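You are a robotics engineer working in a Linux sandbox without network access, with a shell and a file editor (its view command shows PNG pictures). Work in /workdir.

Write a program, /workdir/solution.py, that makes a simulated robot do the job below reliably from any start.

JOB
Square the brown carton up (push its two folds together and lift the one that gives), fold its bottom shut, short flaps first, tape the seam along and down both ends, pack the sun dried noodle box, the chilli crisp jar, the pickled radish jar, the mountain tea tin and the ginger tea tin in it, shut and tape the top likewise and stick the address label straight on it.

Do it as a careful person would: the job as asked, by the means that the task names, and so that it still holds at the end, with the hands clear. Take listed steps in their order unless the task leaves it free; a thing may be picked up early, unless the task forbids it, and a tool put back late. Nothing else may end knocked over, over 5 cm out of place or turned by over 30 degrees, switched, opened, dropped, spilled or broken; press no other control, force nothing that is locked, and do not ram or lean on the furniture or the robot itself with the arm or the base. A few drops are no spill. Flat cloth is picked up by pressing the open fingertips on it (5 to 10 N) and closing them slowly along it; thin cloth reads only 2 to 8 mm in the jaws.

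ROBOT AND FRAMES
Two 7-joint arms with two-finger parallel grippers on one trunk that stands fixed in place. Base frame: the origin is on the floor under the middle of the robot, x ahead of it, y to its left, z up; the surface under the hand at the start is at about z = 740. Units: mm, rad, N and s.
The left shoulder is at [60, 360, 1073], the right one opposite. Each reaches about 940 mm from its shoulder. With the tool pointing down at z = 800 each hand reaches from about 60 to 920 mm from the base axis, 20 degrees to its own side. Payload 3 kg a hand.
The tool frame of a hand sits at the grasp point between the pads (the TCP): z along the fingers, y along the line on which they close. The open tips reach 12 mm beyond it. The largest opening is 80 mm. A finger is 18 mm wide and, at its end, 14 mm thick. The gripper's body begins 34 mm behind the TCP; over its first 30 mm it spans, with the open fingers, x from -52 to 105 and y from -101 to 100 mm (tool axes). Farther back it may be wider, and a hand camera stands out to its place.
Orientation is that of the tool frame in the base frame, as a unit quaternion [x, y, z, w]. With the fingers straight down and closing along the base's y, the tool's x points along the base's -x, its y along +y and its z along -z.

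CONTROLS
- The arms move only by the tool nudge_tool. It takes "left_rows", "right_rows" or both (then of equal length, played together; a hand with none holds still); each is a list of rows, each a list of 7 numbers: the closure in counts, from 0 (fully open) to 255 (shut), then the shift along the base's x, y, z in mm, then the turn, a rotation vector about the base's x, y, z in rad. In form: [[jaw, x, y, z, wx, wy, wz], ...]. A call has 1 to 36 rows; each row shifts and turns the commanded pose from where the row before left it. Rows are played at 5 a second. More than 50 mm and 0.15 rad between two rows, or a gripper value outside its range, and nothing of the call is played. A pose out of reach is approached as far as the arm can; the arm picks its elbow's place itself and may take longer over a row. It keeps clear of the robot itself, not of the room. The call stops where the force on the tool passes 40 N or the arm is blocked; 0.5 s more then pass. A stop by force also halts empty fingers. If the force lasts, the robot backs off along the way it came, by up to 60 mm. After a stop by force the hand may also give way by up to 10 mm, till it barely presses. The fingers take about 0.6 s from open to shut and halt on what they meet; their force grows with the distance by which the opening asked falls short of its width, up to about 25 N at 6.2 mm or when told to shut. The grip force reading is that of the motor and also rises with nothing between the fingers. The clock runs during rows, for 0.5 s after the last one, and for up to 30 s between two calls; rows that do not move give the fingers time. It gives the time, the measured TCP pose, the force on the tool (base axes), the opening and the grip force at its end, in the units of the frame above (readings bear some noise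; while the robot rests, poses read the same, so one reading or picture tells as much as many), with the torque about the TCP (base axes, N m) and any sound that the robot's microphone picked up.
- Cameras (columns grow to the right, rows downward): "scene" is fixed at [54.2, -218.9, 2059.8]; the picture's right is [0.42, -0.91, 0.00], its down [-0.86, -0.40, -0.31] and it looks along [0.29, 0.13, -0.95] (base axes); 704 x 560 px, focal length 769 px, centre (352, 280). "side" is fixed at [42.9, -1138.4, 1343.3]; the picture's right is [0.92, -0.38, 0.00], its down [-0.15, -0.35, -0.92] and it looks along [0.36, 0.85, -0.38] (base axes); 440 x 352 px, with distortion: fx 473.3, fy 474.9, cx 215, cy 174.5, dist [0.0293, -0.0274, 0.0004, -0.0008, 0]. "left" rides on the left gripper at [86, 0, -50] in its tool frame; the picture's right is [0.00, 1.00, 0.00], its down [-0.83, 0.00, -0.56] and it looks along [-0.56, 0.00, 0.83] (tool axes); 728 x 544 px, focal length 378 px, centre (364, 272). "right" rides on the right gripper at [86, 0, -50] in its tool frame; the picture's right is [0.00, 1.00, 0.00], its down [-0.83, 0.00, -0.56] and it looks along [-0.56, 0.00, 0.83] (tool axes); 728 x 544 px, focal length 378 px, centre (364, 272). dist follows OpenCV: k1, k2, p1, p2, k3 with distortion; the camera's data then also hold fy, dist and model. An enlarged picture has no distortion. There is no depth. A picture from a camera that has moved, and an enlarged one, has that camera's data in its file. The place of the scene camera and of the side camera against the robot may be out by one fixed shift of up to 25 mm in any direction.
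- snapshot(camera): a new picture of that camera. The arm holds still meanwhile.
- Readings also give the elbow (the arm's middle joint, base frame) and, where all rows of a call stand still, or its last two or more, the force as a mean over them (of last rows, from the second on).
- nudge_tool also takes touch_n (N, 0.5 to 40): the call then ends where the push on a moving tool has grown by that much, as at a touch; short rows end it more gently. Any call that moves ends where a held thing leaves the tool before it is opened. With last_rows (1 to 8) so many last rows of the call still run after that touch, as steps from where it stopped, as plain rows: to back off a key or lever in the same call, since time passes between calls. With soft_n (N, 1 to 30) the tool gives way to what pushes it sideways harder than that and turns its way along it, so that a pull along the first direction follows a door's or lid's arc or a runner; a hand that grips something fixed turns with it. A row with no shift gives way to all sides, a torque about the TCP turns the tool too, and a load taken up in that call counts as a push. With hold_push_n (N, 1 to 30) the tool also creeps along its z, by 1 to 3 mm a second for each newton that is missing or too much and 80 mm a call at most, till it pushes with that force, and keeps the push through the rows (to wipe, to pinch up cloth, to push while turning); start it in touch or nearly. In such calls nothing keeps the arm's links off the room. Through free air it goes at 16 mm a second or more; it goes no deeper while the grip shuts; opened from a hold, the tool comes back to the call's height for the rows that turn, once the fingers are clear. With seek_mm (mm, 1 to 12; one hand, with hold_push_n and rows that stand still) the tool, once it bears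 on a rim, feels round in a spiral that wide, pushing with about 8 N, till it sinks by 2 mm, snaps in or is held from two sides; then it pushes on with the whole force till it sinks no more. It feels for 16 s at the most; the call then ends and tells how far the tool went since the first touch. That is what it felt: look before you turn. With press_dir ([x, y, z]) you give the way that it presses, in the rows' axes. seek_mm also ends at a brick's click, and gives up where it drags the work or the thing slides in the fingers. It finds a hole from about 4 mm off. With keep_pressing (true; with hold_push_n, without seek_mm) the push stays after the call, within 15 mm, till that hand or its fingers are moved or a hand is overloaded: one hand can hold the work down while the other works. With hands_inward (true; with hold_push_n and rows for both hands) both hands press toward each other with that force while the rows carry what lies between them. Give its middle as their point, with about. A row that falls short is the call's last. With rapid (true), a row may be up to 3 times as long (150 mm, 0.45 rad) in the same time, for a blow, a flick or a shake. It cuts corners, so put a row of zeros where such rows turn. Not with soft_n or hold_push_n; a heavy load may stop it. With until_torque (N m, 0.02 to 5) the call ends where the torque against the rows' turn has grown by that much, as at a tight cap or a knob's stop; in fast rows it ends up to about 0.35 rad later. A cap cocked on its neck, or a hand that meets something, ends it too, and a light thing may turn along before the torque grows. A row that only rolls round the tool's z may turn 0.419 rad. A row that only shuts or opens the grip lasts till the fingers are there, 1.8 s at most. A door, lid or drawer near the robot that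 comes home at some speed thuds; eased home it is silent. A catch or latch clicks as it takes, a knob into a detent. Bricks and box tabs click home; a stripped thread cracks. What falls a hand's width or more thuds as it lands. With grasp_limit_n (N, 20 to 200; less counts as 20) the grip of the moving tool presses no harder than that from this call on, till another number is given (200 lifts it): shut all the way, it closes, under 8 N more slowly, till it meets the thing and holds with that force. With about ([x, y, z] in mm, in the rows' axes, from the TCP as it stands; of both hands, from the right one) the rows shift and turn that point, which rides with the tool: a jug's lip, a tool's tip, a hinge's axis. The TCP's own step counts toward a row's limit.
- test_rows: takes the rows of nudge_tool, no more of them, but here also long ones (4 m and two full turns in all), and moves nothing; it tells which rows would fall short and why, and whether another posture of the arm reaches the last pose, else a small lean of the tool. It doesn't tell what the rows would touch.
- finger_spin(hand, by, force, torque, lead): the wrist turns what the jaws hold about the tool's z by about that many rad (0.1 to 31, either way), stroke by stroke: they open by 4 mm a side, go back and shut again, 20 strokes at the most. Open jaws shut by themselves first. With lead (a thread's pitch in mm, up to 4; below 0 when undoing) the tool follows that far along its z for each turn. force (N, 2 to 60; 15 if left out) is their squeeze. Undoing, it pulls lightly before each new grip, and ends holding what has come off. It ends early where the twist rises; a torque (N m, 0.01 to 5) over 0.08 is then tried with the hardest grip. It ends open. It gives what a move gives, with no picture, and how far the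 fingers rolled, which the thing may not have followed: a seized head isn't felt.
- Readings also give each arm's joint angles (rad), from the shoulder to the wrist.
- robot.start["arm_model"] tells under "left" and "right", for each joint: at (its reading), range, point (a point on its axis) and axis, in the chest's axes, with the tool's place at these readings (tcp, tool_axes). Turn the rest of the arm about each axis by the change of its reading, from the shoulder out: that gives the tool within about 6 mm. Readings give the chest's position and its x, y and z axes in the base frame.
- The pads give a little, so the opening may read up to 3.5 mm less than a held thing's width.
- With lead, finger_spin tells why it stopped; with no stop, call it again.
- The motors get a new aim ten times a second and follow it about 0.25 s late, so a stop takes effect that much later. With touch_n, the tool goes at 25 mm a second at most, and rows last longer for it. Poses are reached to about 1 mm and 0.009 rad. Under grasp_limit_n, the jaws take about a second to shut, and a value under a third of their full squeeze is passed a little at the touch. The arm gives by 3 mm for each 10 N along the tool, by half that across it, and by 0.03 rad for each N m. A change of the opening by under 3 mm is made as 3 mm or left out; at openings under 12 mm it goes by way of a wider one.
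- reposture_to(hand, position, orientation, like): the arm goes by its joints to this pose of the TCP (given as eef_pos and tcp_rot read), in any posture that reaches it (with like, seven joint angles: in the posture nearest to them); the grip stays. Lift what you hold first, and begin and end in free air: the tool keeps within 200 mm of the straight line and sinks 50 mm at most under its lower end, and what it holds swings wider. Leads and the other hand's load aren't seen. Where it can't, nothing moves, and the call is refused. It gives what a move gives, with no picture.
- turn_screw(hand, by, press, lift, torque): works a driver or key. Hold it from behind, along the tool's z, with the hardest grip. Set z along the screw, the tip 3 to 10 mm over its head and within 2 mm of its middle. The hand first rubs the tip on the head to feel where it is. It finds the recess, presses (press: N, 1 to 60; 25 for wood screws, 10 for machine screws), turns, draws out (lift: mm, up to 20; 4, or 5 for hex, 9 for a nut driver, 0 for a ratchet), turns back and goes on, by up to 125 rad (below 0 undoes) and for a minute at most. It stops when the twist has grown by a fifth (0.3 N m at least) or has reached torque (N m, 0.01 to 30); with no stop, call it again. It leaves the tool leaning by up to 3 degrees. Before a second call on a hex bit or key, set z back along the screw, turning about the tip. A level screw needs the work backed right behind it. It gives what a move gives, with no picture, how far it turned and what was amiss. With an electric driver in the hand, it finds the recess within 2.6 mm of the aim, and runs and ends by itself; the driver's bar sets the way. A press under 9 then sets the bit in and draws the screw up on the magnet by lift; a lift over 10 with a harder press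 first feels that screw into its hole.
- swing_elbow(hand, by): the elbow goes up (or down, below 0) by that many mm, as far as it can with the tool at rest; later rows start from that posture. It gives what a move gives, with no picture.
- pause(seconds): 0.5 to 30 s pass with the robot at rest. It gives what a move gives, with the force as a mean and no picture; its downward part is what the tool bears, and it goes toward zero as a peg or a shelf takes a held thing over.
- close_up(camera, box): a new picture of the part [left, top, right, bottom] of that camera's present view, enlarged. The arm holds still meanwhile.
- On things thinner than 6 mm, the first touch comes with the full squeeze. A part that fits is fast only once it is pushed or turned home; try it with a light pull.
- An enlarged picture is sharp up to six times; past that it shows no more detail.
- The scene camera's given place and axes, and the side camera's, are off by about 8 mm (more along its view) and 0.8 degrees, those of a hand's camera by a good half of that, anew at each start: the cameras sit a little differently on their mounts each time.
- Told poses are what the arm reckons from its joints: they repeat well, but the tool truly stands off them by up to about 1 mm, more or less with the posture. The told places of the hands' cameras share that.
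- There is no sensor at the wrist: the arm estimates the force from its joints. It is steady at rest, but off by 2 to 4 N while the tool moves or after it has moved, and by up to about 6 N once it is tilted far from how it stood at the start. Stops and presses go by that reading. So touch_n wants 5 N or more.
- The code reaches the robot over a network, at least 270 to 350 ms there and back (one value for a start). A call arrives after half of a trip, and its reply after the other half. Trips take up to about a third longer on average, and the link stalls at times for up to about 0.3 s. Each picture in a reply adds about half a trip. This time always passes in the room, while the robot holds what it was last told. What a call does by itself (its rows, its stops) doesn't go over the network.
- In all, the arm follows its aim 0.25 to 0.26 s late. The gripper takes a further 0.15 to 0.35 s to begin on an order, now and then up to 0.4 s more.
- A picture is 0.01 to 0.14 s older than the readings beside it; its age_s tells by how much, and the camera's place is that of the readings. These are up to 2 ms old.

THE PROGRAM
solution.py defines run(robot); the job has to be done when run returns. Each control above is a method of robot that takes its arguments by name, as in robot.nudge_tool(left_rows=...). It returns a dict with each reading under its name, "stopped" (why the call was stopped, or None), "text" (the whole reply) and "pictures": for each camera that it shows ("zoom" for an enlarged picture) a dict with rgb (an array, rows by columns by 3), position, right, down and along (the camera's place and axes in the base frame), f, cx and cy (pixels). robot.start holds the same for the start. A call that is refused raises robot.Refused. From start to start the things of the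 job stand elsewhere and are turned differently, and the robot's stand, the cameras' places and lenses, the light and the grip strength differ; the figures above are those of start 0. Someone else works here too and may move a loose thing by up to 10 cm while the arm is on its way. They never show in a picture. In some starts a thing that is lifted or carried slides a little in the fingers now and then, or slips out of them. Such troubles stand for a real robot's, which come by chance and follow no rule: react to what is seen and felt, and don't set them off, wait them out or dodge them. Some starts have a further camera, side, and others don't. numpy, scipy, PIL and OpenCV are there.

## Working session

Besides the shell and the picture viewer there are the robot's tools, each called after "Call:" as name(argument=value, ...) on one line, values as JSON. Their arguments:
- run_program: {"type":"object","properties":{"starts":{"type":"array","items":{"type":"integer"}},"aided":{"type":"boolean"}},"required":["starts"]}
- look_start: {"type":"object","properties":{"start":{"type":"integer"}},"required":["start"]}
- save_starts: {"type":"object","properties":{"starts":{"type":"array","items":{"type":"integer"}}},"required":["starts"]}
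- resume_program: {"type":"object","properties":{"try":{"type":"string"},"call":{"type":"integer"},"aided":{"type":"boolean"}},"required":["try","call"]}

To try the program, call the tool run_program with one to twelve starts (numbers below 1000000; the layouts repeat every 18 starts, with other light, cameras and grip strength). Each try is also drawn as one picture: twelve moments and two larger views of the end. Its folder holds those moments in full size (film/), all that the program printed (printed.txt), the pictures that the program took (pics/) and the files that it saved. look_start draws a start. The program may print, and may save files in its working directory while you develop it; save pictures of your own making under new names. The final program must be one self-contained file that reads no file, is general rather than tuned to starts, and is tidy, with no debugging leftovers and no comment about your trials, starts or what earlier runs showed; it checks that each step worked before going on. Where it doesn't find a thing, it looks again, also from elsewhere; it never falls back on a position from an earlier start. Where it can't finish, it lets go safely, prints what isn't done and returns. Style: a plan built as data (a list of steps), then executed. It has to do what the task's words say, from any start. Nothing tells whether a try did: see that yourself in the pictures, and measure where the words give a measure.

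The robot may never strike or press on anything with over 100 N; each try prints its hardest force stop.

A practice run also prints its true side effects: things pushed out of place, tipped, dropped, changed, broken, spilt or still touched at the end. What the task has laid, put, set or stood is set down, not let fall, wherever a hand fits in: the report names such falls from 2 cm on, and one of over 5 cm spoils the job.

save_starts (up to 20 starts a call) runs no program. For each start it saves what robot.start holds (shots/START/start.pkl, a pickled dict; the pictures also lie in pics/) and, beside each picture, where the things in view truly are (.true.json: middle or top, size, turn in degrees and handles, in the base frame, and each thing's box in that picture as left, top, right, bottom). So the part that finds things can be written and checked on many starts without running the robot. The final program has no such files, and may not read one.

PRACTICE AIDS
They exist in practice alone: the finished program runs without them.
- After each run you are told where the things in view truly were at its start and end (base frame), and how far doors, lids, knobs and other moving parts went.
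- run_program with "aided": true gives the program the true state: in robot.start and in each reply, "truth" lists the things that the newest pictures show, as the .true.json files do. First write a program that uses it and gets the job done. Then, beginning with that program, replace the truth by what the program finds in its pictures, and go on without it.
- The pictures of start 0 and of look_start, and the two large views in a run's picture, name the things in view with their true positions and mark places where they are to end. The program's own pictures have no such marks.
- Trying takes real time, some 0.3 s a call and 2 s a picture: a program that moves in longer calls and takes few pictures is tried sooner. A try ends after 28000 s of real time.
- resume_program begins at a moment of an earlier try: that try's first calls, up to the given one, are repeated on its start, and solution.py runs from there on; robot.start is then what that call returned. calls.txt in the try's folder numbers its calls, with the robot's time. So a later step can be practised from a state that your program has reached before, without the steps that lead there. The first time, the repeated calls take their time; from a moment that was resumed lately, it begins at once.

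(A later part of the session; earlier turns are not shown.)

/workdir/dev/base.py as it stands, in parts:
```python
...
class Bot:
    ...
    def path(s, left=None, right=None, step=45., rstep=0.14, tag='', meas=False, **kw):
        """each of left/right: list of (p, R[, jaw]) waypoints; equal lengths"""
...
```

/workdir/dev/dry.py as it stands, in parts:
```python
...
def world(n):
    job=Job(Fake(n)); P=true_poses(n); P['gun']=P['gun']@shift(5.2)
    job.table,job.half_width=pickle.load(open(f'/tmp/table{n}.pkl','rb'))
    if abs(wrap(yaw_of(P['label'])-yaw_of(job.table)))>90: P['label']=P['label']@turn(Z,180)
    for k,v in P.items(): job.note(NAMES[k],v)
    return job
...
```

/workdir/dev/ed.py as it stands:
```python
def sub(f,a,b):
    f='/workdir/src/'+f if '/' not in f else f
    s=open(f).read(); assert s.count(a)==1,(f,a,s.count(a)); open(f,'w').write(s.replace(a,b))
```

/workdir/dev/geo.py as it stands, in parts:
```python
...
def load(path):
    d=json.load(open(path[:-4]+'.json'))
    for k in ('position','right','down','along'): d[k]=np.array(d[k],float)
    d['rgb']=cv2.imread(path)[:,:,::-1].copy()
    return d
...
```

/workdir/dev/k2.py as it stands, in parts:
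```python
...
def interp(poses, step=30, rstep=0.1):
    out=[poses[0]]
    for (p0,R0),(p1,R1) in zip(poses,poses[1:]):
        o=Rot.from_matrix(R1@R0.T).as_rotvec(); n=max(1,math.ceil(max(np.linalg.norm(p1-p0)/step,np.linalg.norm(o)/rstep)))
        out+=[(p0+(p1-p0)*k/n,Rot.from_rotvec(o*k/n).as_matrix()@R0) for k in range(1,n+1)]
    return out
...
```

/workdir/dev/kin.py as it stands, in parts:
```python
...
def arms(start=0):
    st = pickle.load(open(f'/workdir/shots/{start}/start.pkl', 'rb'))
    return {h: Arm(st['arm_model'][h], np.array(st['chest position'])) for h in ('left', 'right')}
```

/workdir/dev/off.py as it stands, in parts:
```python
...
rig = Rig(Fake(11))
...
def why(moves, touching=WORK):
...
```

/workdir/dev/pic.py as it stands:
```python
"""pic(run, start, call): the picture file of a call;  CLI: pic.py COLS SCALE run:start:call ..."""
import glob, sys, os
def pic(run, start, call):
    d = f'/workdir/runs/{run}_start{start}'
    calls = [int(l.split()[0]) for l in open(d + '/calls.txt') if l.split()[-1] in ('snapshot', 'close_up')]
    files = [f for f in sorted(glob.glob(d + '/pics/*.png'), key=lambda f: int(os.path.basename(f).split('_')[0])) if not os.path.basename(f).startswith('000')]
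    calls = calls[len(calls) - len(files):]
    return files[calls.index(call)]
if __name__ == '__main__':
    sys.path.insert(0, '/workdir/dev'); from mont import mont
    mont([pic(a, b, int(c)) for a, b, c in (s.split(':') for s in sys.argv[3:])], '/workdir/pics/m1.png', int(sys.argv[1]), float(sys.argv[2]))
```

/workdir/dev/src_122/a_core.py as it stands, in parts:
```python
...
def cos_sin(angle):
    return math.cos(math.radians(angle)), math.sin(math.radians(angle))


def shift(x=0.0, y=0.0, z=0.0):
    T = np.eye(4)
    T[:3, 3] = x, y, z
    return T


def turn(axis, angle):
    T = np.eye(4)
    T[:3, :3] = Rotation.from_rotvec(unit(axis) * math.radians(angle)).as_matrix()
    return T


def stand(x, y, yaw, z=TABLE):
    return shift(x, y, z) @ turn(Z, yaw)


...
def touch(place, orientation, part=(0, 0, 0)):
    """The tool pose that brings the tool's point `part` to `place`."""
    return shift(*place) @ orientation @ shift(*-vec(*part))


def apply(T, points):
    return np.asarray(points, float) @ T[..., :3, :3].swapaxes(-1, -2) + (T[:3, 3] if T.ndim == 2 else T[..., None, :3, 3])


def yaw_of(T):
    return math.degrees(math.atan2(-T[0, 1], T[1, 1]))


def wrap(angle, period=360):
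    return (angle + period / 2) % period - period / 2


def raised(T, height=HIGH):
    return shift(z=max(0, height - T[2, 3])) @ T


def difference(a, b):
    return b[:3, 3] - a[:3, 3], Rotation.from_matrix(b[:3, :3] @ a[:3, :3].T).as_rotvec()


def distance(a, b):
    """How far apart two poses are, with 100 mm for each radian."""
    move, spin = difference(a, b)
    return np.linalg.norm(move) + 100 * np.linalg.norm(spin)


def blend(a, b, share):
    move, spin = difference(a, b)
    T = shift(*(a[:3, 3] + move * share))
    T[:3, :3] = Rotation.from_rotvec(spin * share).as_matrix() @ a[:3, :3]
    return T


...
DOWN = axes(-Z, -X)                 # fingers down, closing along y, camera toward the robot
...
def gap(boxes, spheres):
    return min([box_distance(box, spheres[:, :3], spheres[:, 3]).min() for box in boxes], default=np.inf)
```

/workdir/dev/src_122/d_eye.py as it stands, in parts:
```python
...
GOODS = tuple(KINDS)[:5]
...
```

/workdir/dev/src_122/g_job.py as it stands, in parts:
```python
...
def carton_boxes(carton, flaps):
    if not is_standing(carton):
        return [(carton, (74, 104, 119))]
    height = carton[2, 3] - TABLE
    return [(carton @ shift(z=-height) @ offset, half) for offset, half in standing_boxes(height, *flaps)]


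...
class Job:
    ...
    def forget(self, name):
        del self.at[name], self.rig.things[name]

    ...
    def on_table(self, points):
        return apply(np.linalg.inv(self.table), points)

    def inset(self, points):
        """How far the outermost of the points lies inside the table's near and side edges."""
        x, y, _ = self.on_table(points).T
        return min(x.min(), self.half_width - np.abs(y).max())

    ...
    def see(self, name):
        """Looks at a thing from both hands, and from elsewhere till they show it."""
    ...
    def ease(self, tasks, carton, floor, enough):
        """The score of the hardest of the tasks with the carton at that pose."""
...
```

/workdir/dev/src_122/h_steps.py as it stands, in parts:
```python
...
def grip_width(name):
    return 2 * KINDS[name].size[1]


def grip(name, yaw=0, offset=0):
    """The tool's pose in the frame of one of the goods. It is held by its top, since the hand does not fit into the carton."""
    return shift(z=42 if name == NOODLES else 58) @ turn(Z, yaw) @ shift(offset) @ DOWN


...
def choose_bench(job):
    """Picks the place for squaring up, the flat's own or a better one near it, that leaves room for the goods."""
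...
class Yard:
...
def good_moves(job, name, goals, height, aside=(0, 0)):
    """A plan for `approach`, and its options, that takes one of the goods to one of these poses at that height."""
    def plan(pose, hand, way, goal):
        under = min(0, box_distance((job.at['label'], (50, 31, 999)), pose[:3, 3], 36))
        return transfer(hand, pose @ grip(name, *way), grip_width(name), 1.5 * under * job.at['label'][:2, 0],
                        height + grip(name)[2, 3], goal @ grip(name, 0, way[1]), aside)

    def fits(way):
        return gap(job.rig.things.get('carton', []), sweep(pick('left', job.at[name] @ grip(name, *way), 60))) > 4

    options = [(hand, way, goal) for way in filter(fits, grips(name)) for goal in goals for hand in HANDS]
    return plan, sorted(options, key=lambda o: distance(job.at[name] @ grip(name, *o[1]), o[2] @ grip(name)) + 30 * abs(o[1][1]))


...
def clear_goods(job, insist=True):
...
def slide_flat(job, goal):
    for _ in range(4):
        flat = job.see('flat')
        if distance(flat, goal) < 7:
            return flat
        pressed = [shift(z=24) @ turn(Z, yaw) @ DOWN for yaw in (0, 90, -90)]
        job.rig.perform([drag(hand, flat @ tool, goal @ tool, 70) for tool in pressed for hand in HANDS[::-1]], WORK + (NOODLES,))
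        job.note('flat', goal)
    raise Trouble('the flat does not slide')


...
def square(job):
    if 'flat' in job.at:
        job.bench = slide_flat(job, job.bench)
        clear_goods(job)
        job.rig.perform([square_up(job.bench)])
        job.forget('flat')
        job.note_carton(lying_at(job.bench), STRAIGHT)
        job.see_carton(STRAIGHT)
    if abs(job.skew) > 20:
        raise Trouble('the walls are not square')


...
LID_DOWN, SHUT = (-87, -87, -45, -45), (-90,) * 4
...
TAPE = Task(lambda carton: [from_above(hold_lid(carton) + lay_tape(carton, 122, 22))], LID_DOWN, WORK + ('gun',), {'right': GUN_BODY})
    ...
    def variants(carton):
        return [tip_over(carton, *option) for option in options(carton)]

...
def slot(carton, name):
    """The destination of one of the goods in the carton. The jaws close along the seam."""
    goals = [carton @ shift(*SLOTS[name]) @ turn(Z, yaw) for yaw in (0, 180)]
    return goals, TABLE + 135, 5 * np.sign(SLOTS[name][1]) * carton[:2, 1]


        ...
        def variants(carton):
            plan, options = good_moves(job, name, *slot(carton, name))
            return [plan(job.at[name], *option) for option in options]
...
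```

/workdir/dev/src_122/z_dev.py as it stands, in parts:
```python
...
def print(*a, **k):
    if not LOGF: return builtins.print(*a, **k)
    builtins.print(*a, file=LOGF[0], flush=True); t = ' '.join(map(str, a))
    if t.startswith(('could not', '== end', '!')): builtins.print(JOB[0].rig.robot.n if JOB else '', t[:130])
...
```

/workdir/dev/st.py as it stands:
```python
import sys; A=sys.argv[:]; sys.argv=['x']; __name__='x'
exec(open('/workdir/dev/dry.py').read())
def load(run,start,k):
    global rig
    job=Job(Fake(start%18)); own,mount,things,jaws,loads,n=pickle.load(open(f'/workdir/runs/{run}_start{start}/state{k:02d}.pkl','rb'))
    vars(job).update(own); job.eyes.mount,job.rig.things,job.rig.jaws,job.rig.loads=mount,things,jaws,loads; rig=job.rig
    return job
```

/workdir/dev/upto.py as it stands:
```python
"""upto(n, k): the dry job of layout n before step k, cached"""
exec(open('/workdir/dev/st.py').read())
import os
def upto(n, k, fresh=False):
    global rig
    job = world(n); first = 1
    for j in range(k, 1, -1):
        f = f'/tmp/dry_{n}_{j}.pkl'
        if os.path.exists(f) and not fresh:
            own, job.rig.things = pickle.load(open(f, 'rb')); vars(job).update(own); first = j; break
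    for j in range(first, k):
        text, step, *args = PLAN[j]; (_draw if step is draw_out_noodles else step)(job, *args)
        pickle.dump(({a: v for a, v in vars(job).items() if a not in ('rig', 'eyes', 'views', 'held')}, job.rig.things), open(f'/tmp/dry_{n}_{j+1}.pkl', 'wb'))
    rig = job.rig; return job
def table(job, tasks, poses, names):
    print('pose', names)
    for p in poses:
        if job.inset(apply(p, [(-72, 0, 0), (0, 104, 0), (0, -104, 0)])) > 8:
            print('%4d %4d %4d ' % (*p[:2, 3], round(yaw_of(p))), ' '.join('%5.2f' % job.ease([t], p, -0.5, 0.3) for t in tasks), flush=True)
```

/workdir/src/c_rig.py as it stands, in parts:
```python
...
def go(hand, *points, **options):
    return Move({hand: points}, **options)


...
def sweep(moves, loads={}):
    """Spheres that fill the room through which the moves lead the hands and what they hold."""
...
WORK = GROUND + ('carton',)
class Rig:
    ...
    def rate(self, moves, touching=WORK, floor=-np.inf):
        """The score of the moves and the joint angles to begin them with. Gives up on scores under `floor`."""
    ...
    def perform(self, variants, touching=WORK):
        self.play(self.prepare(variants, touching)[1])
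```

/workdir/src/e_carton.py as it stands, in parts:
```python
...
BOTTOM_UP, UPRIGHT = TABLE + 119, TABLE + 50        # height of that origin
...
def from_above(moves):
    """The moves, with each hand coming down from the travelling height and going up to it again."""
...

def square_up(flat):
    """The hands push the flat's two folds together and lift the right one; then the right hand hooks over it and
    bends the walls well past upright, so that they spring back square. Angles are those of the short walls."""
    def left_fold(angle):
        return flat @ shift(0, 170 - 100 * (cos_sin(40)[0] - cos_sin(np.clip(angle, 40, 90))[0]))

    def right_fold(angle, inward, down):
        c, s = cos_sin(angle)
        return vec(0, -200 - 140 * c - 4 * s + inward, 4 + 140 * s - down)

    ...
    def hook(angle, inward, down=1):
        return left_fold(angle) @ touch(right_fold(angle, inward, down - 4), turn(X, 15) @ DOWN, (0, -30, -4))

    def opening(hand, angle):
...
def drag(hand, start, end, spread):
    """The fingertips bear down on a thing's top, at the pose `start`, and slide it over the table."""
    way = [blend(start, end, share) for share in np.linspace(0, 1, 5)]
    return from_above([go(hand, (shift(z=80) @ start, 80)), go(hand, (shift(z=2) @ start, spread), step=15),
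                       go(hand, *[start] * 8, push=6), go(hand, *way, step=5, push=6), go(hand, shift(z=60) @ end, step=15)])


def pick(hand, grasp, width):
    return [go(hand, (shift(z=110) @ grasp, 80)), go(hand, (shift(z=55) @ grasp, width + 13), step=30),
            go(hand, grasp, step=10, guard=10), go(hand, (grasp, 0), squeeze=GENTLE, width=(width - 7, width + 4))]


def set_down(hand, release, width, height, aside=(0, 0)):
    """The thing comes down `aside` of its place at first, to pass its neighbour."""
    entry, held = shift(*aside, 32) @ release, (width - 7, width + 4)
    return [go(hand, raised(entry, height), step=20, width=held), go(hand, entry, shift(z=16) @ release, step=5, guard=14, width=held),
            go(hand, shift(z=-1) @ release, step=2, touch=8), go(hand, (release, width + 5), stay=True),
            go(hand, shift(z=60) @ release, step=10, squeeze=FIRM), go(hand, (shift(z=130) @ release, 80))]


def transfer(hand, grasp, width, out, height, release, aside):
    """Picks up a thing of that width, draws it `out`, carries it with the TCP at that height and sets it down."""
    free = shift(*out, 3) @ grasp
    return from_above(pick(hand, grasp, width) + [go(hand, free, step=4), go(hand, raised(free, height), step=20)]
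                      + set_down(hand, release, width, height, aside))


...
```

```bash
cd /workdir; grep -n "def why" -A22 dev/layouts.py dev/*.py | head -40; cat > /tmp/e2.py <<'E'
exec(open('/workdir/dev/upto.py').read())
job=load('122',154,18); name='ginger tin'
plan,options=good_moves(job,name,*slot(job.carton,name))
for o in options:
    rot=np.degrees(np.linalg.norm(difference(job.at[name]@grip(name,*o[1]),o[2]@grip(name))[1]))
    if o[1][1]==0: print(o[0],o[1],round(yaw_of(o[2])),round(rot),'%.2f'%job.rig.rate(plan(job.at[name],*o),WORK+(name,))[0])
job=load('122',150,6)
print('table',job.table[:2,3],yaw_of(job.table),job.half_width,'bench',job.bench[:2,3],yaw_of(job.bench))
for k,v in job.at.items(): print(k,v[:2,3].round(),round(yaw_of(v)))
print(job.rig.rate(square_up(job.bench))[0]); why(square_up(job.bench),WORK)
print(job.rig.rate(square_up(job.at['flat']))[0]); why(square_up(job.at['flat']),WORK)
E
time OMP_NUM_THREADS=1 python3 /tmp/e2.py; python3 dev/pic.py 2 1 122:150:297 122:150:334; grep -h -A12 "== 6 " runs/119_start132/log.txt | head -3; grep -h " w0 | r .* w0$" -A3 runs/119_start132/log.txt | head -12
```

```text
dev/off.py:13:def why(moves, touching=WORK):
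dev/off.py-14-    ways = filled(strokes(moves), 70, 0.3); best = {}
dev/off.py-15-    for hand, stroke in ways.items():
dev/off.py-16-        arm = rig.arms[hand]; paths, sc = rig.postures(hand, stroke); best[hand] = paths; q = paths[0]
dev/off.py-17-        err = np.linalg.norm(arm.forward(q)[0] - np.array(stroke)[:, :3, 3], axis=1)
dev/off.py-18-        free = np.minimum(q - arm.limits[:, 0], arm.limits[:, 1] - q); k = np.unravel_index(free.argmin(), free.shape)
dev/off.py-19-        c, r = rig.outline(hand, q)
dev/off.py-20-        rooms = {n: (round(min(box_distance(b, c, r)[:, :LINK_BEADS].min() for b in B)), round(gap(B, sweep([m._replace(ways={hand: m.ways[hand]}) for m in moves if hand in m.ways], rig.loads)))) for n, B in rig.things.items()}
dev/off.py-21-        print(hand, np.round(sc, 2).tolist(), 'err %.0f at %d/%d' % (err.max(), err.argmax(), len(q)), stroke[err.argmax()][:3, 3], 'limit j%d %.2f at %d' % (k[1] + 1, free.min(), k[0]), 'j4min %.2f j6 %.2f' % (q[:, 3].min(), np.abs(q[:, 5]).min()), {n: v for n, v in rooms.items() if v[0] < 60 or (v[1] < 40 and n not in touching)})
dev/off.py-22-    if len(best) == 2:
dev/off.py-23-        room = arm_room(rig.outline('left', best['left'][0]), rig.outline('right', best['right'][0])); print('arms', np.round(room, 2).tolist())
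dev/off.py-24-def scene11():
dev/off.py-25-    rig.things['leaflet'] = (stand(774,-150,0, 873) @ shift(-48) @ turn(Y, 20), vec(5, 210, 141)); rig.things['feeder'] = (stand(660, 147, 4, 777), vec(60, 60, 38))
dev/off.py-26-import json
dev/off.py-27-def truth(s):
dev/off.py-28-    T={}
dev/off.py-29-    for f in glob.glob(f'/workdir/shots/{s}/pics/*.true.json'):
dev/off.py-30-        for t in json.load(open(f))['things']: T[t['name']]=t
dev/off.py-31-    return T
dev/off.py-32-def data(n):
dev/off.py-33-    """collected views of layout n"""
dev/off.py-34-    D = pickle.load(open(glob.glob(f'/workdir/runs/08[56]_start{18 + n}/data.pkl')[0], 'rb'))
dev/off.py-35-    for v in D['log']: v['pic']['rgb'] = cv2.imdecode(np.frombuffer(v.pop('png'), np.uint8), 1)
left (0, 0) 0 0 0.23
right (0, 0) 0 0 -5.61
left (-180, 0) -180 0 0.23
right (-180, 0) -180 0 -5.68
left (-90, 0) -180 90 -0.28
right (-90, 0) -180 90 -13.25
left (90, 0) 0 90 -0.28
right (90, 0) 0 90 -5.74
left (-90, 0) 0 90 -0.28
right (-90, 0) 0 90 -7.55
left (90, 0) -180 90 -6.87
right (90, 0) -180 90 -5.73
left (0, 0) -180 180 0.45
right (0, 0) -180 180 -21.93
left (-180, 0) 0 180 -30.84
right (-180, 0) 0 180 -5.71
table [ 261.3 -168.9] 0.16860779739151183 368.92395976347933 bench [ 431.2 -143.4] 0.16860779739151183
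flat [ 431. -143.] 0
leaflet [ 676. -199.] 0
gun [ 505. -414.] 9
label [619. 109.] -2
noodle box [293. 127.] 90
chilli jar [373.  97.] 60
radish jar [371. 163.] 0
mountain tin [488. 139.] -1
ginger tin [760. 139.] 0
0.16383952791474746
left [0.24, 0.23, 0.19, 0.18, 0.18, 0.01] err 0 at 4/68 [430.7  41.8 898. ] limit j4 0.53 at 43 j4min 2.22 j6 0.21 {'noodle box': (138, 32), 'chilli jar': (92, 9), 'radish jar': (92, 17), 'mountain tin': (83, 13)}
right [0.16, 0.14, -0.03] err 0 at 25/68 [ 431.7 -310.7  833. ] limit j4 0.20 at 24 j4min 2.57 j6 0.05 {'gun': (128, 10)}
arms [1.4, 1.4, 1.4, 1.4, 1.41, 1.46, 1.54, 1.56, 1.37, 1.37, 1.36, 1.35, 1.35, 1.34, 1.34, 1.33, 1.33, 1.32, 1.31, 1.29, 1.28, 1.27, 1.48, 1.5, 1.57, 1.47, 1.4, 1.38, 1.37, 1.05, 1.12, 1.21, 1.26, 1.22, 1.15, 1.04, 0.98, 0.91, 0.83, 0.76, 0.87, 0.95, 1.03, 1.0, 0.96, 0.89, 0.81, 0.74, 0.73, 0.71, 0.7, 0.68, 0.67, 0.65, 0.64, 0.62, 0.61, 0.8, 0.99, 1.18, 1.24, 1.4, 1.56, 1.49, 1.36, 1.27, 1.4, 1.57]
0.16383952791474746
left [0.24, 0.23, 0.19, 0.18, 0.18, 0.01] err 0 at 4/68 [430.7  41.8 898. ] limit j4 0.53 at 43 j4min 2.22 j6 0.21 {'noodle box': (138, 32), 'chilli jar': (92, 9), 'radish jar': (92, 17), 'mountain tin': (83, 13)}
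right [0.16, 0.14, -0.03] err 0 at 25/68 [ 431.7 -310.7  833. ] limit j4 0.20 at 24 j4min 2.57 j6 0.05 {'gun': (128, 10)}
arms [1.4, 1.4, 1.4, 1.4, 1.41, 1.46, 1.54, 1.56, 1.37, 1.37, 1.36, 1.35, 1.35, 1.34, 1.34, 1.33, 1.33, 1.32, 1.31, 1.29, 1.28, 1.27, 1.48, 1.5, 1.57, 1.47, 1.4, 1.38, 1.37, 1.05, 1.12, 1.21, 1.26, 1.22, 1.15, 1.04, 0.98, 0.91, 0.83, 0.76, 0.87, 0.95, 1.03, 1.0, 0.96, 0.89, 0.81, 0.74, 0.73, 0.71, 0.7, 0.68, 0.67, 0.65, 0.64, 0.62, 0.61, 0.8, 0.99, 1.18, 1.24, 1.4, 1.56, 1.49, 1.36, 1.27, 1.4, 1.57]
== 6 square the carton up (call 181)
182 r [ 433 -390 1188] F[-1  2  1] w80 [-0.  -0.6  0.   2.4 -0.2  1.4 -0.4]
183 r [ 310 -550 1170] F[ 0  1 -1] w80 [-0.2 -0.8 -0.4  2.5 -0.3  1.5 -0.4]
201 l [425  41 834] F[-1  1  0] w0 | r [ 434 -330  834] F[0 3 1] w0
202 l [424  40 774] F[-1  1  0] w0 | r [ 433 -330  774] F[1 2 1] w0
203 l [425  41 754] F[0 1 1] w0 | r [ 435 -330  753] F[-2  1  1] w0
204 l [426  34 754] F[-2 26  6] w0 | r [ 434 -323  754] F[  1 -25  -1] w0
205 l [425  37 754] F[-2  6 -1] w0 | r [ 434 -295  834] F[ 0 -4  1] w0
206 l [425  37 755] F[-2  7 -2] w0 | r [ 434 -292  837] F[ 0 -5  2] w0
207 r [ 435 -330  886] F[0 2 0] w0
208 r [ 434 -295  781] F[-1  2  1] w64
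209 l [426   9 758] F[-1  8  3] w0 | r [ 432 -197  886] F[ 0 -4  7] w64
real	0m4.405s
user	0m4.152s
sys	0m0.180s
```

View /workdir/pics/m1.png

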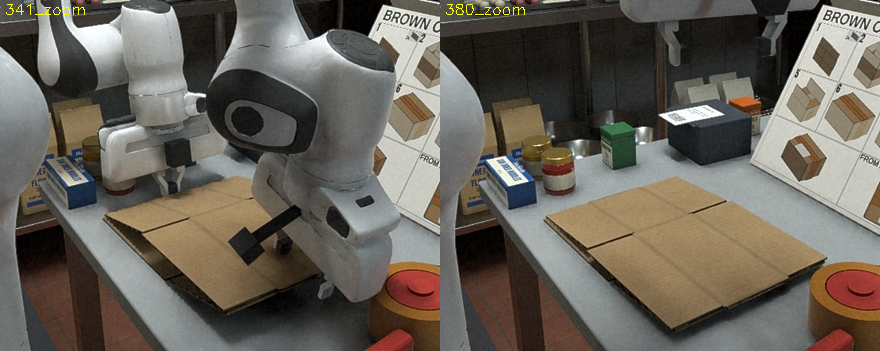

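```bash
cd /workdir; cat > /tmp/e3.py <<'E'
exec(open('/workdir/dev/upto.py').read())
import glob,re
R=[]
for d in sorted(glob.glob('/workdir/runs/1[12][01289]_start*')):
    run,start=re.findall(r'(\d+)_start(\d+)',d)[0]; start=int(start)
    if int(run)<118 or not os.path.exists(d+'/state06.pkl'): continue
    R.append((start%18,run,start,d))
for L,run,start,d in sorted(R):
    job=load(run,start,2); f0=job.at['flat']; b=job.bench
    def P(p): return '%4d %4d %3d'%(*p[:2,3],round(yaw_of(p)))
    def G(p): return {n:round(gap(job.rig.things[n],sweep(square_up(p)))) for n in ('gun','label','leaflet') if gap(job.rig.things[n],sweep(square_up(p)))<25}
    b2=load(run,start,7).bench if os.path.exists(d+'/state07.pkl') else b
    t=open(d+'/log.txt').read()
    print('L%d'%L,start,P(f0),'->',P(b),'%.2f'%job.rig.rate(square_up(b),WORK+GOODS)[0],G(b),'=',P(b2),G(b2),re.findall(r'flat moved (\d+)',t),flush=True)
E
time OMP_NUM_THREADS=1 python3 /tmp/e3.py
```

```text
L0 126  386 -169  -2 ->  398 -130   0 0.12 {'gun': 11} =  398 -133  -1 {'gun': 12} ['12']
L1 109  564 -220   0 ->  515 -195   0 0.36 {'label': 17} =  518 -196   0 {'label': 15} []
L2 110  425 -294   9 ->  429 -258   5 0.21 {'gun': 12} =  429 -264   6 {'gun': 8} []
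L2 128  426 -296   9 ->  430 -260   5 0.22 {'gun': 12} =  430 -263   7 {'gun': 4} ['12']
L3 129  524 -160  24 ->  466 -130   5 0.27 {'gun': 16} =  466 -131   6 {'gun': 10} ['12']
L4 112  397 -193 -10 ->  414 -143   0 0.13 {'gun': 16} =  414 -145  -1 {'gun': 21} ['18']
L5 113  366 -122  -5 ->  379  -65   0 0.07 {'gun': 7, 'label': 10} =  379  -67   0 {'gun': 6, 'label': 9} ['10']
L6 132  490 -178  20 ->  428 -144   0 0.16 {'gun': 11} =  429 -144   1 {'gun': 6} ['13']
L6 150  492 -177  20 ->  431 -143   0 0.16 {'gun': 10} =  431 -143   0 {'gun': 10} ['20', '12', '9', '9']
L7 115  433 -135  -9 ->  449 -111   0 0.20 {'gun': 18, 'label': 18} =  447 -113  -1 {'gun': 15, 'label': 19} []
L8 134  459 -172  -4 ->  464 -129   0 0.23 {'gun': 17, 'label': 11} =  464 -133  -1 {'gun': 13, 'label': 12} []
L8 152  460 -172  -4 ->  435 -144   0 0.17 {'gun': 14} =  437 -145  -1 {'gun': 13} ['9']
L9 135  493 -200   4 ->  479 -158   0 0.26 {'gun': 15, 'label': 24} =  479 -160  -1 {'gun': 13, 'label': 23} ['9']
L10 136  445 -197  15 ->  444 -145   0 0.19 {'gun': 12} =  444 -146   1 {'gun': 7} ['13']
L10 154  446 -196  15 ->  445 -144   0 0.19 {'gun': 12} =  444 -144   2 {'gun': 6} ['19']
L11 137  376 -120   0 ->  385 -108   5 0.11 {'gun': 15} =  385 -112   4 {'gun': 14} ['10']
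L11 155  378 -119   0 ->  432  -92   0 0.17 {'gun': 9} =  430  -95   2 {'gun': 7} ['9']
L12 138  450 -116  -3 ->  450 -116  -3 0.18 {'gun': 11} =  450 -115  -3 {'gun': 11} []
L13 139  418 -200  14 ->  414 -145   0 0.13 {'gun': 9} =  415 -147   1 {'gun': 8} ['15', '9']
L14 140  452 -193  -2 ->  450 -157   0 0.20 {'gun': 11} =  450 -161  -1 {'gun': 7} []
L17 143  574 -265   3 ->  514 -244   5 0.26 {'gun': 12} =  515 -246   5 {'gun': 10} ['8']
real	0m15.471s
user	0m14.616s
sys	0m0.780s
```

```bash
cd /workdir; cat > /tmp/ed2.py <<'E'
exec(open('/workdir/dev/ed.py').read())
sub('e_carton.py', "def square_up(flat):", "def square_up(flat, swing=0):")
sub('e_carton.py', """        return left_fold(angle) @ touch(right_fold(angle, inward, down - 4), turn(X, 15) @ DOWN, (0, -30, -4))
""", """        yaw = np.interp(angle, (15, 30), (swing, 0))
        place = right_fold(angle, inward - 8 * abs(cos_sin(yaw)[1]), down - 4)
        return left_fold(angle) @ touch(place, turn(Z, yaw) @ turn(X, 15) @ DOWN, (0, -30, -4))
""")
E
python3 /tmp/ed2.py; cat > /tmp/e3.py <<'E'
exec(open('/workdir/dev/upto.py').read())
import glob,re
R=[]
for d in sorted(glob.glob('/workdir/runs/1[12][01289]_start*')):
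    run,start=re.findall(r'(\d+)_start(\d+)',d)[0]; start=int(start)
    if int(run)<118 or not os.path.exists(d+'/state06.pkl'): continue
    R.append((start%18,run,start,d))
for L,run,start,d in sorted(R):
    job=load(run,start,2)
    b=load(run,start,7).bench if os.path.exists(d+'/state07.pkl') else stand(429.5,-144.5,3)
    def G(ms): return round(gap(job.rig.things['gun'],sweep(ms)))
    print('L%d'%L,start,apply(np.linalg.inv(b),job.at['gun'][:3,3])[:2].round(),'prise',G(square_up(b)[:7]),'hook',[G(square_up(b,s)[7:]) for s in (0,-15,15)],[round(job.rig.rate(square_up(b,s),WORK+GOODS+('gun',))[0],2) for s in (0,-15)],flush=True)
E
time OMP_NUM_THREADS=1 python3 /tmp/e3.py
```

```text
L0 126 [  75. -270.] prise 16 hook [12, 26, 0] [np.float64(0.11), np.float64(0.11)]
L1 109 [ 113. -278.] prise 29 hook [37, 37, 35] [np.float64(0.32), np.float64(0.32)]
L2 110 [  66. -278.] prise 20 hook [8, 21, -3] [np.float64(0.22), np.float64(0.22)]
L2 128 [  58. -283.] prise 18 hook [4, 16, -5] [np.float64(0.24), np.float64(0.24)]
L3 129 [  66. -283.] prise 24 hook [10, 23, -1] [np.float64(0.25), np.float64(0.26)]
L4 112 [  78. -286.] prise 31 hook [21, 35, 9] [np.float64(0.12), np.float64(0.11)]
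L5 113 [  59. -285.] prise 20 hook [6, 18, -3] [np.float64(0.07), np.float64(0.07)]
L6 132 [  66. -272.] prise 17 hook [6, 19, -5] [np.float64(0.17), np.float64(0.16)]
L6 150 [  61. -273.] prise 14 hook [2, 15, -7] [np.float64(0.18), np.float64(0.17)]
L7 115 [  91. -269.] prise 15 hook [26, 37, 12] [np.float64(0.19), np.float64(0.19)]
L8 134 [  97. -266.] prise 13 hook [24, 23, 16] [np.float64(0.22), np.float64(0.22)]
L8 152 [ 125. -254.] prise 13 hook [14, 14, 15] [np.float64(0.17), np.float64(0.16)]
L9 135 [ 109. -263.] prise 14 hook [13, 12, 14] [np.float64(0.26), np.float64(0.26)]
L10 136 [  61. -285.] prise 21 hook [7, 20, -2] [np.float64(0.2), np.float64(0.19)]
L10 154 [  57. -287.] prise 21 hook [6, 18, -3] [np.float64(0.2), np.float64(0.2)]
L11 137 [ 134. -248.] prise 14 hook [18, 19, 17] [np.float64(0.11), np.float64(0.11)]
L11 155 [  98. -259.] prise 7 hook [28, 29, 16] [np.float64(0.18), np.float64(0.18)]
L12 138 [ 122. -253.] prise 11 hook [23, 24, 22] [np.float64(0.18), np.float64(0.18)]
L13 139 [ 103. -259.] prise 8 hook [35, 40, 20] [np.float64(0.14), np.float64(0.13)]
L14 140 [ 104. -257.] prise 7 hook [14, 14, 15] [np.float64(0.19), np.float64(0.19)]
L17 143 [  87. -264.] prise 10 hook [21, 22, 7] [np.float64(0.38), np.float64(0.38)]
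real	0m24.561s
user	0m23.341s
sys	0m1.208s
```

```bash
cd /workdir; cat > /tmp/ed3.py <<'E'
exec(open('/workdir/dev/ed.py').read())
sub('e_carton.py', "def square_up(flat, swing=0):", "def square_up(flat):")
sub('e_carton.py', "(15, 30), (swing, 0))\n", "(15, 30), (-15, 0))                # while it is low, the hand keeps away from the gun\n")
sub('e_carton.py', '''def transfer(hand, grasp, width, out, height, release, aside):
    """Picks up a thing of that width, draws it `out`, carries it with the TCP at that height and sets it down."""
    free = shift(*out, 3) @ grasp
    return from_above(pick(hand, grasp, width) + [go(hand, free, step=4), go(hand, raised(free, height), step=20)]
                      + set_down(hand, release, width, height, aside))
''', '''def transfer(hand, grasp, width, out, height, spin, release, aside):
    """Picks up a thing of that width, draws it `out`, carries it with the TCP at that height, turning it by `spin`,
    and sets it down."""
    free = shift(*out, 3) @ grasp
    halfway = shift(*(release - free)[:2, 3] / 2) @ free @ turn(Z, -spin / 2)
    return from_above(pick(hand, grasp, width) + [go(hand, free, step=4)]
                      + [go(hand, raised(pose, height), step=20) for pose in (free, halfway)]
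                      + set_down(hand, release, width, height, aside))
''')
sub('h_steps.py', """        return transfer(hand, pose @ grip(name, *way), grip_width(name), 1.5 * under * job.at['label'][:2, 0],
                        height + grip(name)[2, 3], goal @ grip(name, 0, way[1]), aside)
""", """        spin = wrap(yaw_of(goal) - way[0] - first_yaw) + wrap(first_yaw - yaw_of(pose))
        return transfer(hand, pose @ grip(name, *way), grip_width(name), 1.5 * under * job.at['label'][:2, 0],
                        height + grip(name)[2, 3], spin, goal @ grip(name, 0, way[1]), aside)
""")
sub('h_steps.py', """    options = [(hand, way, goal) for way in filter(fits""", """    first_yaw = yaw_of(job.at[name])                # a closer look must not change the sense of a half turn
    options = [(hand, way, goal) for way in filter(fits""")
sub('h_steps.py', '''    for _ in range(4):
        flat = job.see('flat')
        if distance(flat, goal) < 7:
            return flat
        pressed = [shift(z=24) @ turn(Z, yaw) @ DOWN for yaw in (0, 90, -90)]
        job.rig.perform([drag(hand, flat @ tool, goal @ tool, 70) for''', '''    """Where the flat lags behind the fingers, they aim past the goal."""
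    for share in (1, 1.5, 1.5, 1.5, 1.5):
        flat = job.see('flat')
        if distance(flat, goal) < 7:
            return flat
        aim, pressed = blend(flat, goal, share), [shift(z=24) @ turn(Z, yaw) @ DOWN for yaw in (0, 90, -90)]
        job.rig.perform([drag(hand, flat @ tool, aim @ tool, 70) for''')
sub('h_steps.py', """        job.bench = slide_flat(job, job.bench)
        clear_goods(job)
""", """        job.bench = slide_flat(job, job.bench)
        if job.rig.rate(square_up(job.bench), WORK + GOODS)[0] < 0.04:
            choose_bench(job)
            clear_goods(job)
            job.bench = slide_flat(job, job.bench)
        clear_goods(job)
""")
E
python3 /tmp/ed3.py; OMP_NUM_THREADS=1 python3 /tmp/e2.py | cut -c1-250 | grep -v ^right; awk '/== 22/,/== 23/' runs/122_start152/log.txt | head -32 | cut -c1-150; grep -B12 "could not put the goods" runs/122_start152/log.txt | cut -c1-100
```

```text
left (0, 0) 0 0 0.23
left (-180, 0) -180 0 0.23
left (-90, 0) -180 90 -0.28
left (90, 0) 0 90 -0.28
left (-90, 0) 0 90 -0.28
left (90, 0) -180 90 -6.87
left (0, 0) -180 180 0.45
left (-180, 0) 0 180 -27.34
table [ 261.3 -168.9] 0.16860779739151183 368.92395976347933 bench [ 431.2 -143.4] 0.16860779739151183
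flat [ 431. -143.] 0
leaflet [ 676. -199.] 0
gun [ 505. -414.] 9
label [619. 109.] -2
noodle box [293. 127.] 90
chilli jar [373.  97.] 60
radish jar [371. 163.] 0
mountain tin [488. 139.] -1
ginger tin [760. 139.] 0
0.1590051540267683
left [0.24, 0.23, 0.19, 0.18, 0.18, 0.01] err 0 at 4/67 [430.7  41.8 898. ] limit j4 0.53 at 42 j4min 2.22 j6 0.21 {'noodle box': (138, 32), 'chilli jar': (92, 9), 'radish jar': (92, 17), 'mountain tin': (83, 13)}
arms [1.41, 1.41, 1.41, 1.41, 1.42, 1.45, 1.52, 1.53, 1.34, 1.34, 1.35, 1.35, 1.35, 1.34, 1.34, 1.33, 1.33, 1.32, 1.31, 1.29, 1.28, 1.27, 1.48, 1.49, 1.54, 1.4, 1.36, 1.37, 1.04, 1.11, 1.21, 1.26, 1.22, 1.15, 1.04, 0.98, 0.91, 0.83, 0.76, 0.87, 0.95,
0.1590051540267683
left [0.24, 0.23, 0.19, 0.18, 0.18, 0.01] err 0 at 4/67 [430.7  41.8 898. ] limit j4 0.53 at 42 j4min 2.22 j6 0.21 {'noodle box': (138, 32), 'chilli jar': (92, 9), 'radish jar': (92, 17), 'mountain tin': (83, 13)}
arms [1.41, 1.41, 1.41, 1.41, 1.42, 1.45, 1.52, 1.53, 1.34, 1.34, 1.35, 1.35, 1.35, 1.34, 1.34, 1.33, 1.33, 1.32, 1.31, 1.29, 1.28, 1.27, 1.48, 1.49, 1.54, 1.4, 1.36, 1.37, 1.04, 1.11, 1.21, 1.26, 1.22, 1.15, 1.04, 0.98, 0.91, 0.83, 0.76, 0.87, 0.95,
== 22 tape the top (call 830)
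831 r [ 482 -429 1090] F[2 0 2] w80 [-0.2 -0.3  0.   2.3 -0.   1.3 -0.1]
832 r [ 482 -428 1090] F[1 0 2] w80
833 r [ 481 -427  920] F[4 0 2] w80
835 r [ 483 -430  824] F[2 0 0] w50
836 r [ 484 -430  769] F[1 1 1] w50
837 r [ 483 -430  768] F[0 1 2] w22
838 r [ 483 -430  869] F[ 1  0 -3] w22
840 r [ 483 -431 1089] F[ 2 -1 -4] w22
842 r [ 483 -431 1090] F[ 3  1 -4] w22
844 r [ 419 -491 1140] F[0 0 2] w0 [-0.2 -0.5 -0.1  2.4 -0.1  1.3 -0.2] heard: thud stopped (right hand): the held thing left the tool; the commanded 
could not tape the top: stopped (right hand): the held thing left the tool; the commanded pose is now the measured one
   at {'l': ([309.0, 548.0, 1170.0], 80.0), 'r': ([419.0, -491.0, 1140.0], 0.0)}
845 SNAP 
846 r [ 421 -488 1140] F[1 1 1] w0
848 r [ 310 -550 1170] F[1 0 1] w0 [-0.2 -0.9 -0.4  2.5 -0.3  1.5 -0.4]
849 l [ 435   90 1166] F[ 1  0 -1] w80 [ 0.7 -0.3 -0.   2.2 -0.1  1.3  0. ]
850 l [ 322  -84 1137] F[ 1  0 -1] w80 [ 1.  -0.1  0.1  2.1  0.   1.2  0.2]
851 l [ 322  -85 1136] F[ 1 -1 -1] w80
853 l [ 388  472 1181] F[ 0 -1 -1] w80 [ 0.  -0.7 -0.3  2.4 -0.2  1.4 -0.3]
854 l [ 310  551 1170] F[1 1 1] w80 [-0.2 -0.9 -0.4  2.5 -0.3  1.5 -0.4]
855 r [ 322 -321 1136] F[1 0 1] w0 [ 0.  -1.   0.1  2.7  0.1  1.4 -0.8]
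856 r [ 323 -322 1136] F[ 1 -1  1] w80
857 carton [ 421.7 -203.2   -1.4] -> [ 421.9 -203.2   -1.4  -88.3  -87.9  -34.3  -35.7] s0.86 
858 r [ 419 -492 1090] F[1 1 1] w80 [-0.3 -0.4 -0.1  2.4 -0.1  1.3 -0.3]
859 r [ 418 -491 1090] F[ 2 -1  2] w80
860 r [ 418 -490  919] F[2 1 1] w80
861 track: gun moved 73
862 r [ 418 -491 1090] F[3 0 0] w80
863 r [ 385 -545 1090] F[2 2 1] w80 [-0.3 -0.5 -0.2  2.5 -0.2  1.3 -0.5]
864 r [ 386 -544 1091] F[1 0 1] w80
865 r [ 385 -544  920] F[2 0 2] w80
 55 l [ 581 -188 1061] F[0 1 0] w80
== 1 choose a place for squaring up (call 56)
== 2 put the goods aside (call 56)
 57 l [ 565  -36 1145] F[1 0 0] w80 [ 0.3  0.2  0.4  1.6  0.1  1.2 -1.5]
 58 l [ 490   92 1122] F[ 0  0 -1] w80 [-0.2 -0.2  0.7  2.2  0.2  1.1 -0.7]
 59 l [ 469  136 1090] F[ 2  0 -1] w80 [-0.4 -0.4  0.8  2.3  0.3  1.1 -0.5]
 60 l [ 469  134 1090] F[ 2  0 -2] w80
 61 l [469 134 908] F[ 3  0 -1] w80
 62 track: ginger tin moved 8
 63 l [468 133 853] F[1 0 0] w60
 64 l [467 133 798] F[-1  1  0] w60
 65 l [468 133 798] F[0 1 0] w0
could not put the goods aside: the jaws do not hold what they should
```

```bash
cd /workdir; cat > /tmp/e4.py <<'E'
exec(open('/workdir/dev/upto.py').read())
for n in (15,16,17,14):
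    job=world(n)
    print(n,'table',job.table[:2,3].round(),round(yaw_of(job.table)),round(job.half_width), {h:a.shoulder.round() for h,a in job.rig.arms.items()})
    for k,v in job.at.items(): print('  ',k,v[:2,3].round(),round(yaw_of(v)),job.on_table(v[:3,3])[:2].round(),[round(np.linalg.norm((v[:3,3]-a.shoulder)[:2])) for a in job.rig.arms.values()])
E
OMP_NUM_THREADS=1 python3 /tmp/e4.py; python3 - <<'E'
import cv2,numpy as np
cv2.imwrite('/workdir/pics/m1.png',np.hstack([cv2.imread(f'/workdir/shots/{n}/pics/000_scene.png') for n in (15,16)]))
E
ls shots/15/pics; ls -d runs/*_start{15,16,33,34,51,52,69,70,87,88,105,106,123,124} 2>/dev/null
```

```text
15 table [ 587. -290.] 45 369 {'left': array([  60.,  360., 1073.]), 'right': array([  60., -360., 1073.])}
   chilli jar [388. -39.] -172 [ 37. 318.] [517, 459]
   mountain tin [515.  71.] -45 [204. 306.] [539, 627]
   ginger tin [550.  13.] 121 [188. 240.] [600, 616]
   flat [ 731. -144.] 45 [204.   0.] [840, 705]
   gun [ 958. -279.] 45 [ 269. -255.] [1102, 901]
   leaflet [903. -16.] 45 [416. -30.] [923, 910]
   noodle box [771.  49.] -45 [369. 109.] [776, 820]
   radish jar [477. -83.] -64 [ 68. 224.] [608, 500]
   label [619. 121.] 45 [313. 268.] [608, 737]
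16 table [ 659. -288.] 45 368 {'left': array([  60.,  360., 1073.]), 'right': array([  60., -360., 1073.])}
   chilli jar [451. -28.] 7 [ 38. 331.] [551, 513]
   mountain tin [635.  51.] 42 [224. 256.] [653, 707]
   ginger tin [519. -88.] 42 [ 43. 240.] [641, 534]
   flat [ 736. -211.] 48 [109.  -0.] [885, 692]
   gun [1015. -257.] 42 [ 274. -231.] [1137, 961]
   leaflet [974. -16.] 45 [415. -32.] [988, 976]
   noodle box [839.  51.] -48 [368. 111.] [838, 881]
   radish jar [578. -38.] 174 [120. 234.] [653, 610]
   label [701. 115.] 47 [316. 254.] [686, 798]
17 table [ 361. -271.] 0 369 {'left': array([  60.,  360., 1073.]), 'right': array([  60., -360., 1073.])}
   chilli jar [460.  45.] -82 [100. 316.] [509, 569]
   mountain tin [572.  29.] 26 [212. 300.] [610, 643]
   ginger tin [535. -49.] -79 [175. 222.] [627, 568]
   flat [ 576. -265.] 3 [215.   6.] [810, 524]
   gun [ 624. -503.] 2 [ 263. -232.] [1031, 582]
   leaflet [ 778. -300.] 0 [417. -29.] [975, 720]
   noodle box [ 723. -184.] -90 [363.  87.] [858, 686]
   radish jar [ 402. -114.] -179 [ 42. 157.] [584, 421]
   label [712.   4.] 8 [352. 275.] [743, 747]
14 table [ 311. -170.] 0 369 {'left': array([  60.,  360., 1073.]), 'right': array([  60., -360., 1073.])}
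   chilli jar [393. 141.] 33 [ 82. 310.] [398, 602]
   mountain tin [510. 140.] -99 [199. 309.] [501, 673]
   ginger tin [528.  65.] -175 [217. 234.] [553, 632]
   flat [ 453. -195.] -2 [141. -26.] [680, 426]
   gun [ 551. -422.] -4 [ 239. -253.] [923, 495]
   leaflet [ 728. -200.] 0 [416. -31.] [871, 686]
   noodle box [676. -59.] -90 [365. 110.] [745, 686]
   radish jar [411.  38.] 15 [100. 207.] [476, 531]
   label [652. 106.] 0 [341. 275.] [644, 753]
000_left.json
000_left.png
000_left.true.json
000_right.json
000_right.png
000_right.true.json
000_scene.json
000_scene.png
000_scene.true.json
000_side.json
000_side.png
000_side.true.json
runs/084_start33
runs/086_start33
runs/086_start34
runs/097_start15
runs/097_start16
```

View /workdir/pics/m1.png

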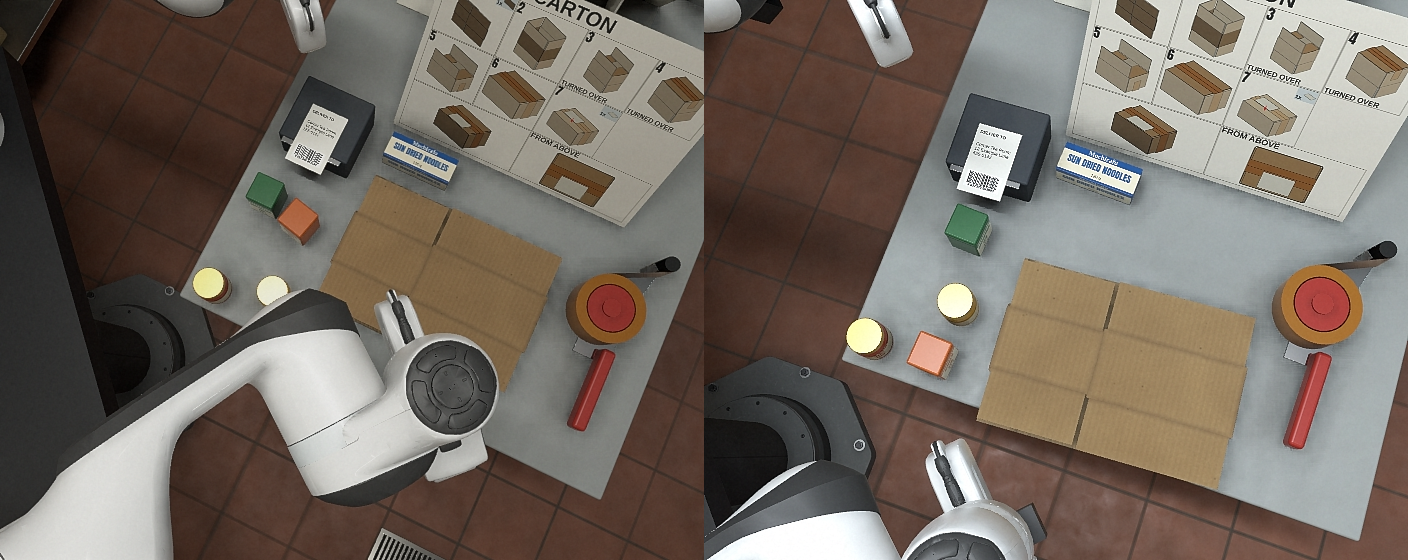

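```bash
cd /workdir; cat > /tmp/e5.py <<'E'
exec(open('/workdir/dev/upto.py').read())
n=int(A[1]); job=world(n); rig=job.rig
for g in GOODS+('flat',): job.forget(g)
out=[]
for x in range(420,680,30):
  for y in range(-220,90,40):
    row=[]
    for yaw in range(-90,61,15):
        p=stand(x,y,yaw,BOTTOM_UP)
        if job.inset(apply(p,[(-50,0,0),(50,0,0),(0,80,0),(0,-80,0)]))<0: row.append('   . '); continue
        s=job.ease([TAPE],p,-0.3,0.3); row.append('%5.2f'%s if s>-0.3 else '   - ')
    if any('0' in r for r in row): out.append('%d %4d %s '%(x,y,str(job.on_table(p[:3,3])[:2].round().astype(int)).ljust(10))+' '.join(row))
print(n,'yaw',list(range(-90,61,15))); print('\n'.join(out))
E
time (for n in 15 16; do OMP_NUM_THREADS=1 python3 /tmp/e5.py $n > /tmp/o$n & done; wait); cat /tmp/o15 /tmp/o16
```

```text
15 yaw [-90, -75, -60, -45, -30, -15, 0, 15, 30, 45, 60]
480   60 [172 323]     .  -0.10    .     .     .     -     .     .     .     .     . 
540  -20 [157 224]  -0.10    -     -     -     -     -     -     -     -     -     - 
570  -60 [150 174]  -0.11    -     -     -     -     -     -     -     -     -     - 
570  -20 [178 203]  -0.01    -     -     -     -     -     -     -     -     -     - 
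16 yaw [-90, -75, -60, -45, -30, -15, 0, 15, 30, 45, 60]
540  -20 [106 273]  -0.10    -     -     -     -     -     -     -     -     -     - 
540   20 [135 302]   0.04    -     -     -     -     -     -     .     .     .     . 
570  -60 [ 99 224]  -0.10    -     -     -     -     -     -     -     -     -     - 
570  -20 [128 252]  -0.01    -     -     -     -     -     -     -     -     -     - 
real	1m23.070s
user	2m18.347s
sys	0m0.247s
```

```bash
cd /workdir; cat > /tmp/e6.py <<'E'
exec(open('/workdir/dev/upto.py').read())
job=world(15); rig=job.rig
for g in GOODS+('flat',): job.forget(g)
rig.loads=TAPE.loads
for P in [(500,-100,-45),(540,-140,-45),(560,-160,-60),(600,-200,-75),(570,-100,-75),(570,-60,-90),(570,-60,-105)]:
    p=stand(*P,BOTTOM_UP); rig.things['carton']=carton_boxes(p,LID_DOWN)
    print(P,job.on_table(p[:3,3])[:2].round()); why(TAPE.variants(p)[0],TAPE.touching)
E
OMP_NUM_THREADS=1 python3 /tmp/e6.py | python3 -c "
import sys
for l in sys.stdin:
    if l.startswith('arms'): a=eval(l[5:]); print('arms',min(a),a.index(min(a)))
    else: print(l[:230].rstrip())"
```

```text
(500, -100, -45) [ 72. 196.]
left [0.51, 0.51, 0.48, 0.43, 0.36, 0.13] err 0 at 19/45 [417.8 -92.3 959.3] limit j4 0.51 at 21 j4min 1.65 j6 0.41 {}
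right [-4.71] err 45 at 14/45 [ 675.    75.  1004.7] limit j4 0.00 at 3 j4min 0.10 j6 1.33 {'trunk': (56, 106)}
arms -0.26 3
(540, -140, -45) [ 72. 139.]
left [0.61, 0.59, 0.57, 0.51, 0.5, 0.38] err 0 at 5/45 [ 490.5 -189.5  931. ] limit j4 0.68 at 21 j4min 1.36 j6 0.50 {}
right [-7.35] err 70 at 14/45 [ 715.    35.  1004.7] limit j4 0.05 at 15 j4min 0.16 j6 1.40 {}
arms -0.33 1
(560, -160, -60) [ 72. 111.]
left [0.61, 0.61, 0.6, 0.59, 0.58, 0.32] err 0 at 28/45 [ 615.5 -129.5  950.3] limit j4 0.87 at 20 j4min 1.30 j6 0.70 {}
right [-6.63] err 62 at 14/45 [ 774.3  -36.3 1004.7] limit j7 0.13 at 15 j4min 0.25 j6 1.25 {}
arms -0.23 1
(600, -200, -75) [72. 54.]
left [-3.81] err 35 at 44/45 [ 661.5 -185.  1090. ] limit j4 0.07 at 44 j4min 0.17 j6 0.90 {}
right [-6.92] err 63 at 14/45 [ 839.1 -135.9 1004.7] limit j4 0.04 at 33 j4min 0.43 j6 0.84 {}
arms 0.18 0
(570, -100, -75) [122. 146.]
left [0.61, 0.61, 0.59, 0.59, 0.42] err 0 at 28/45 [631.5 -85.  950.3] limit j4 0.89 at 20 j4min 1.21 j6 0.82 {}
right [-4.68] err 43 at 14/45 [ 809.1  -35.9 1004.7] limit j4 0.00 at 33 j4min 0.38 j6 1.31 {'trunk': (42, 104)}
arms 0.2 0
(570, -60, -90) [150. 174.]
left [0.61, 0.61, 0.59, 0.57, 0.55] err 0 at 43/45 [ 633.3  -61.4 1090. ] limit j2 0.90 at 35 j4min 1.09 j6 0.84 {}
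right [-0.11] err 0 at 31/45 [ 367.9  -60.  1061.1] limit j4 0.01 at 33 j4min 0.72 j6 0.25 {}
arms 0.35 17
(570, -60, -105) [150. 174.]
left [0.24, 0.24, 0.23, 0.21, 0.2] err 0 at 43/45 [ 630.8  -77.7 1090. ] limit j4 0.62 at 44 j4min 0.72 j6 0.81 {}
right [-7.3] err 25 at 33/45 [309.1   9.9 991.6] limit j5 0.00 at 32 j4min 1.33 j6 0.10 {}
arms 0.35 17
```

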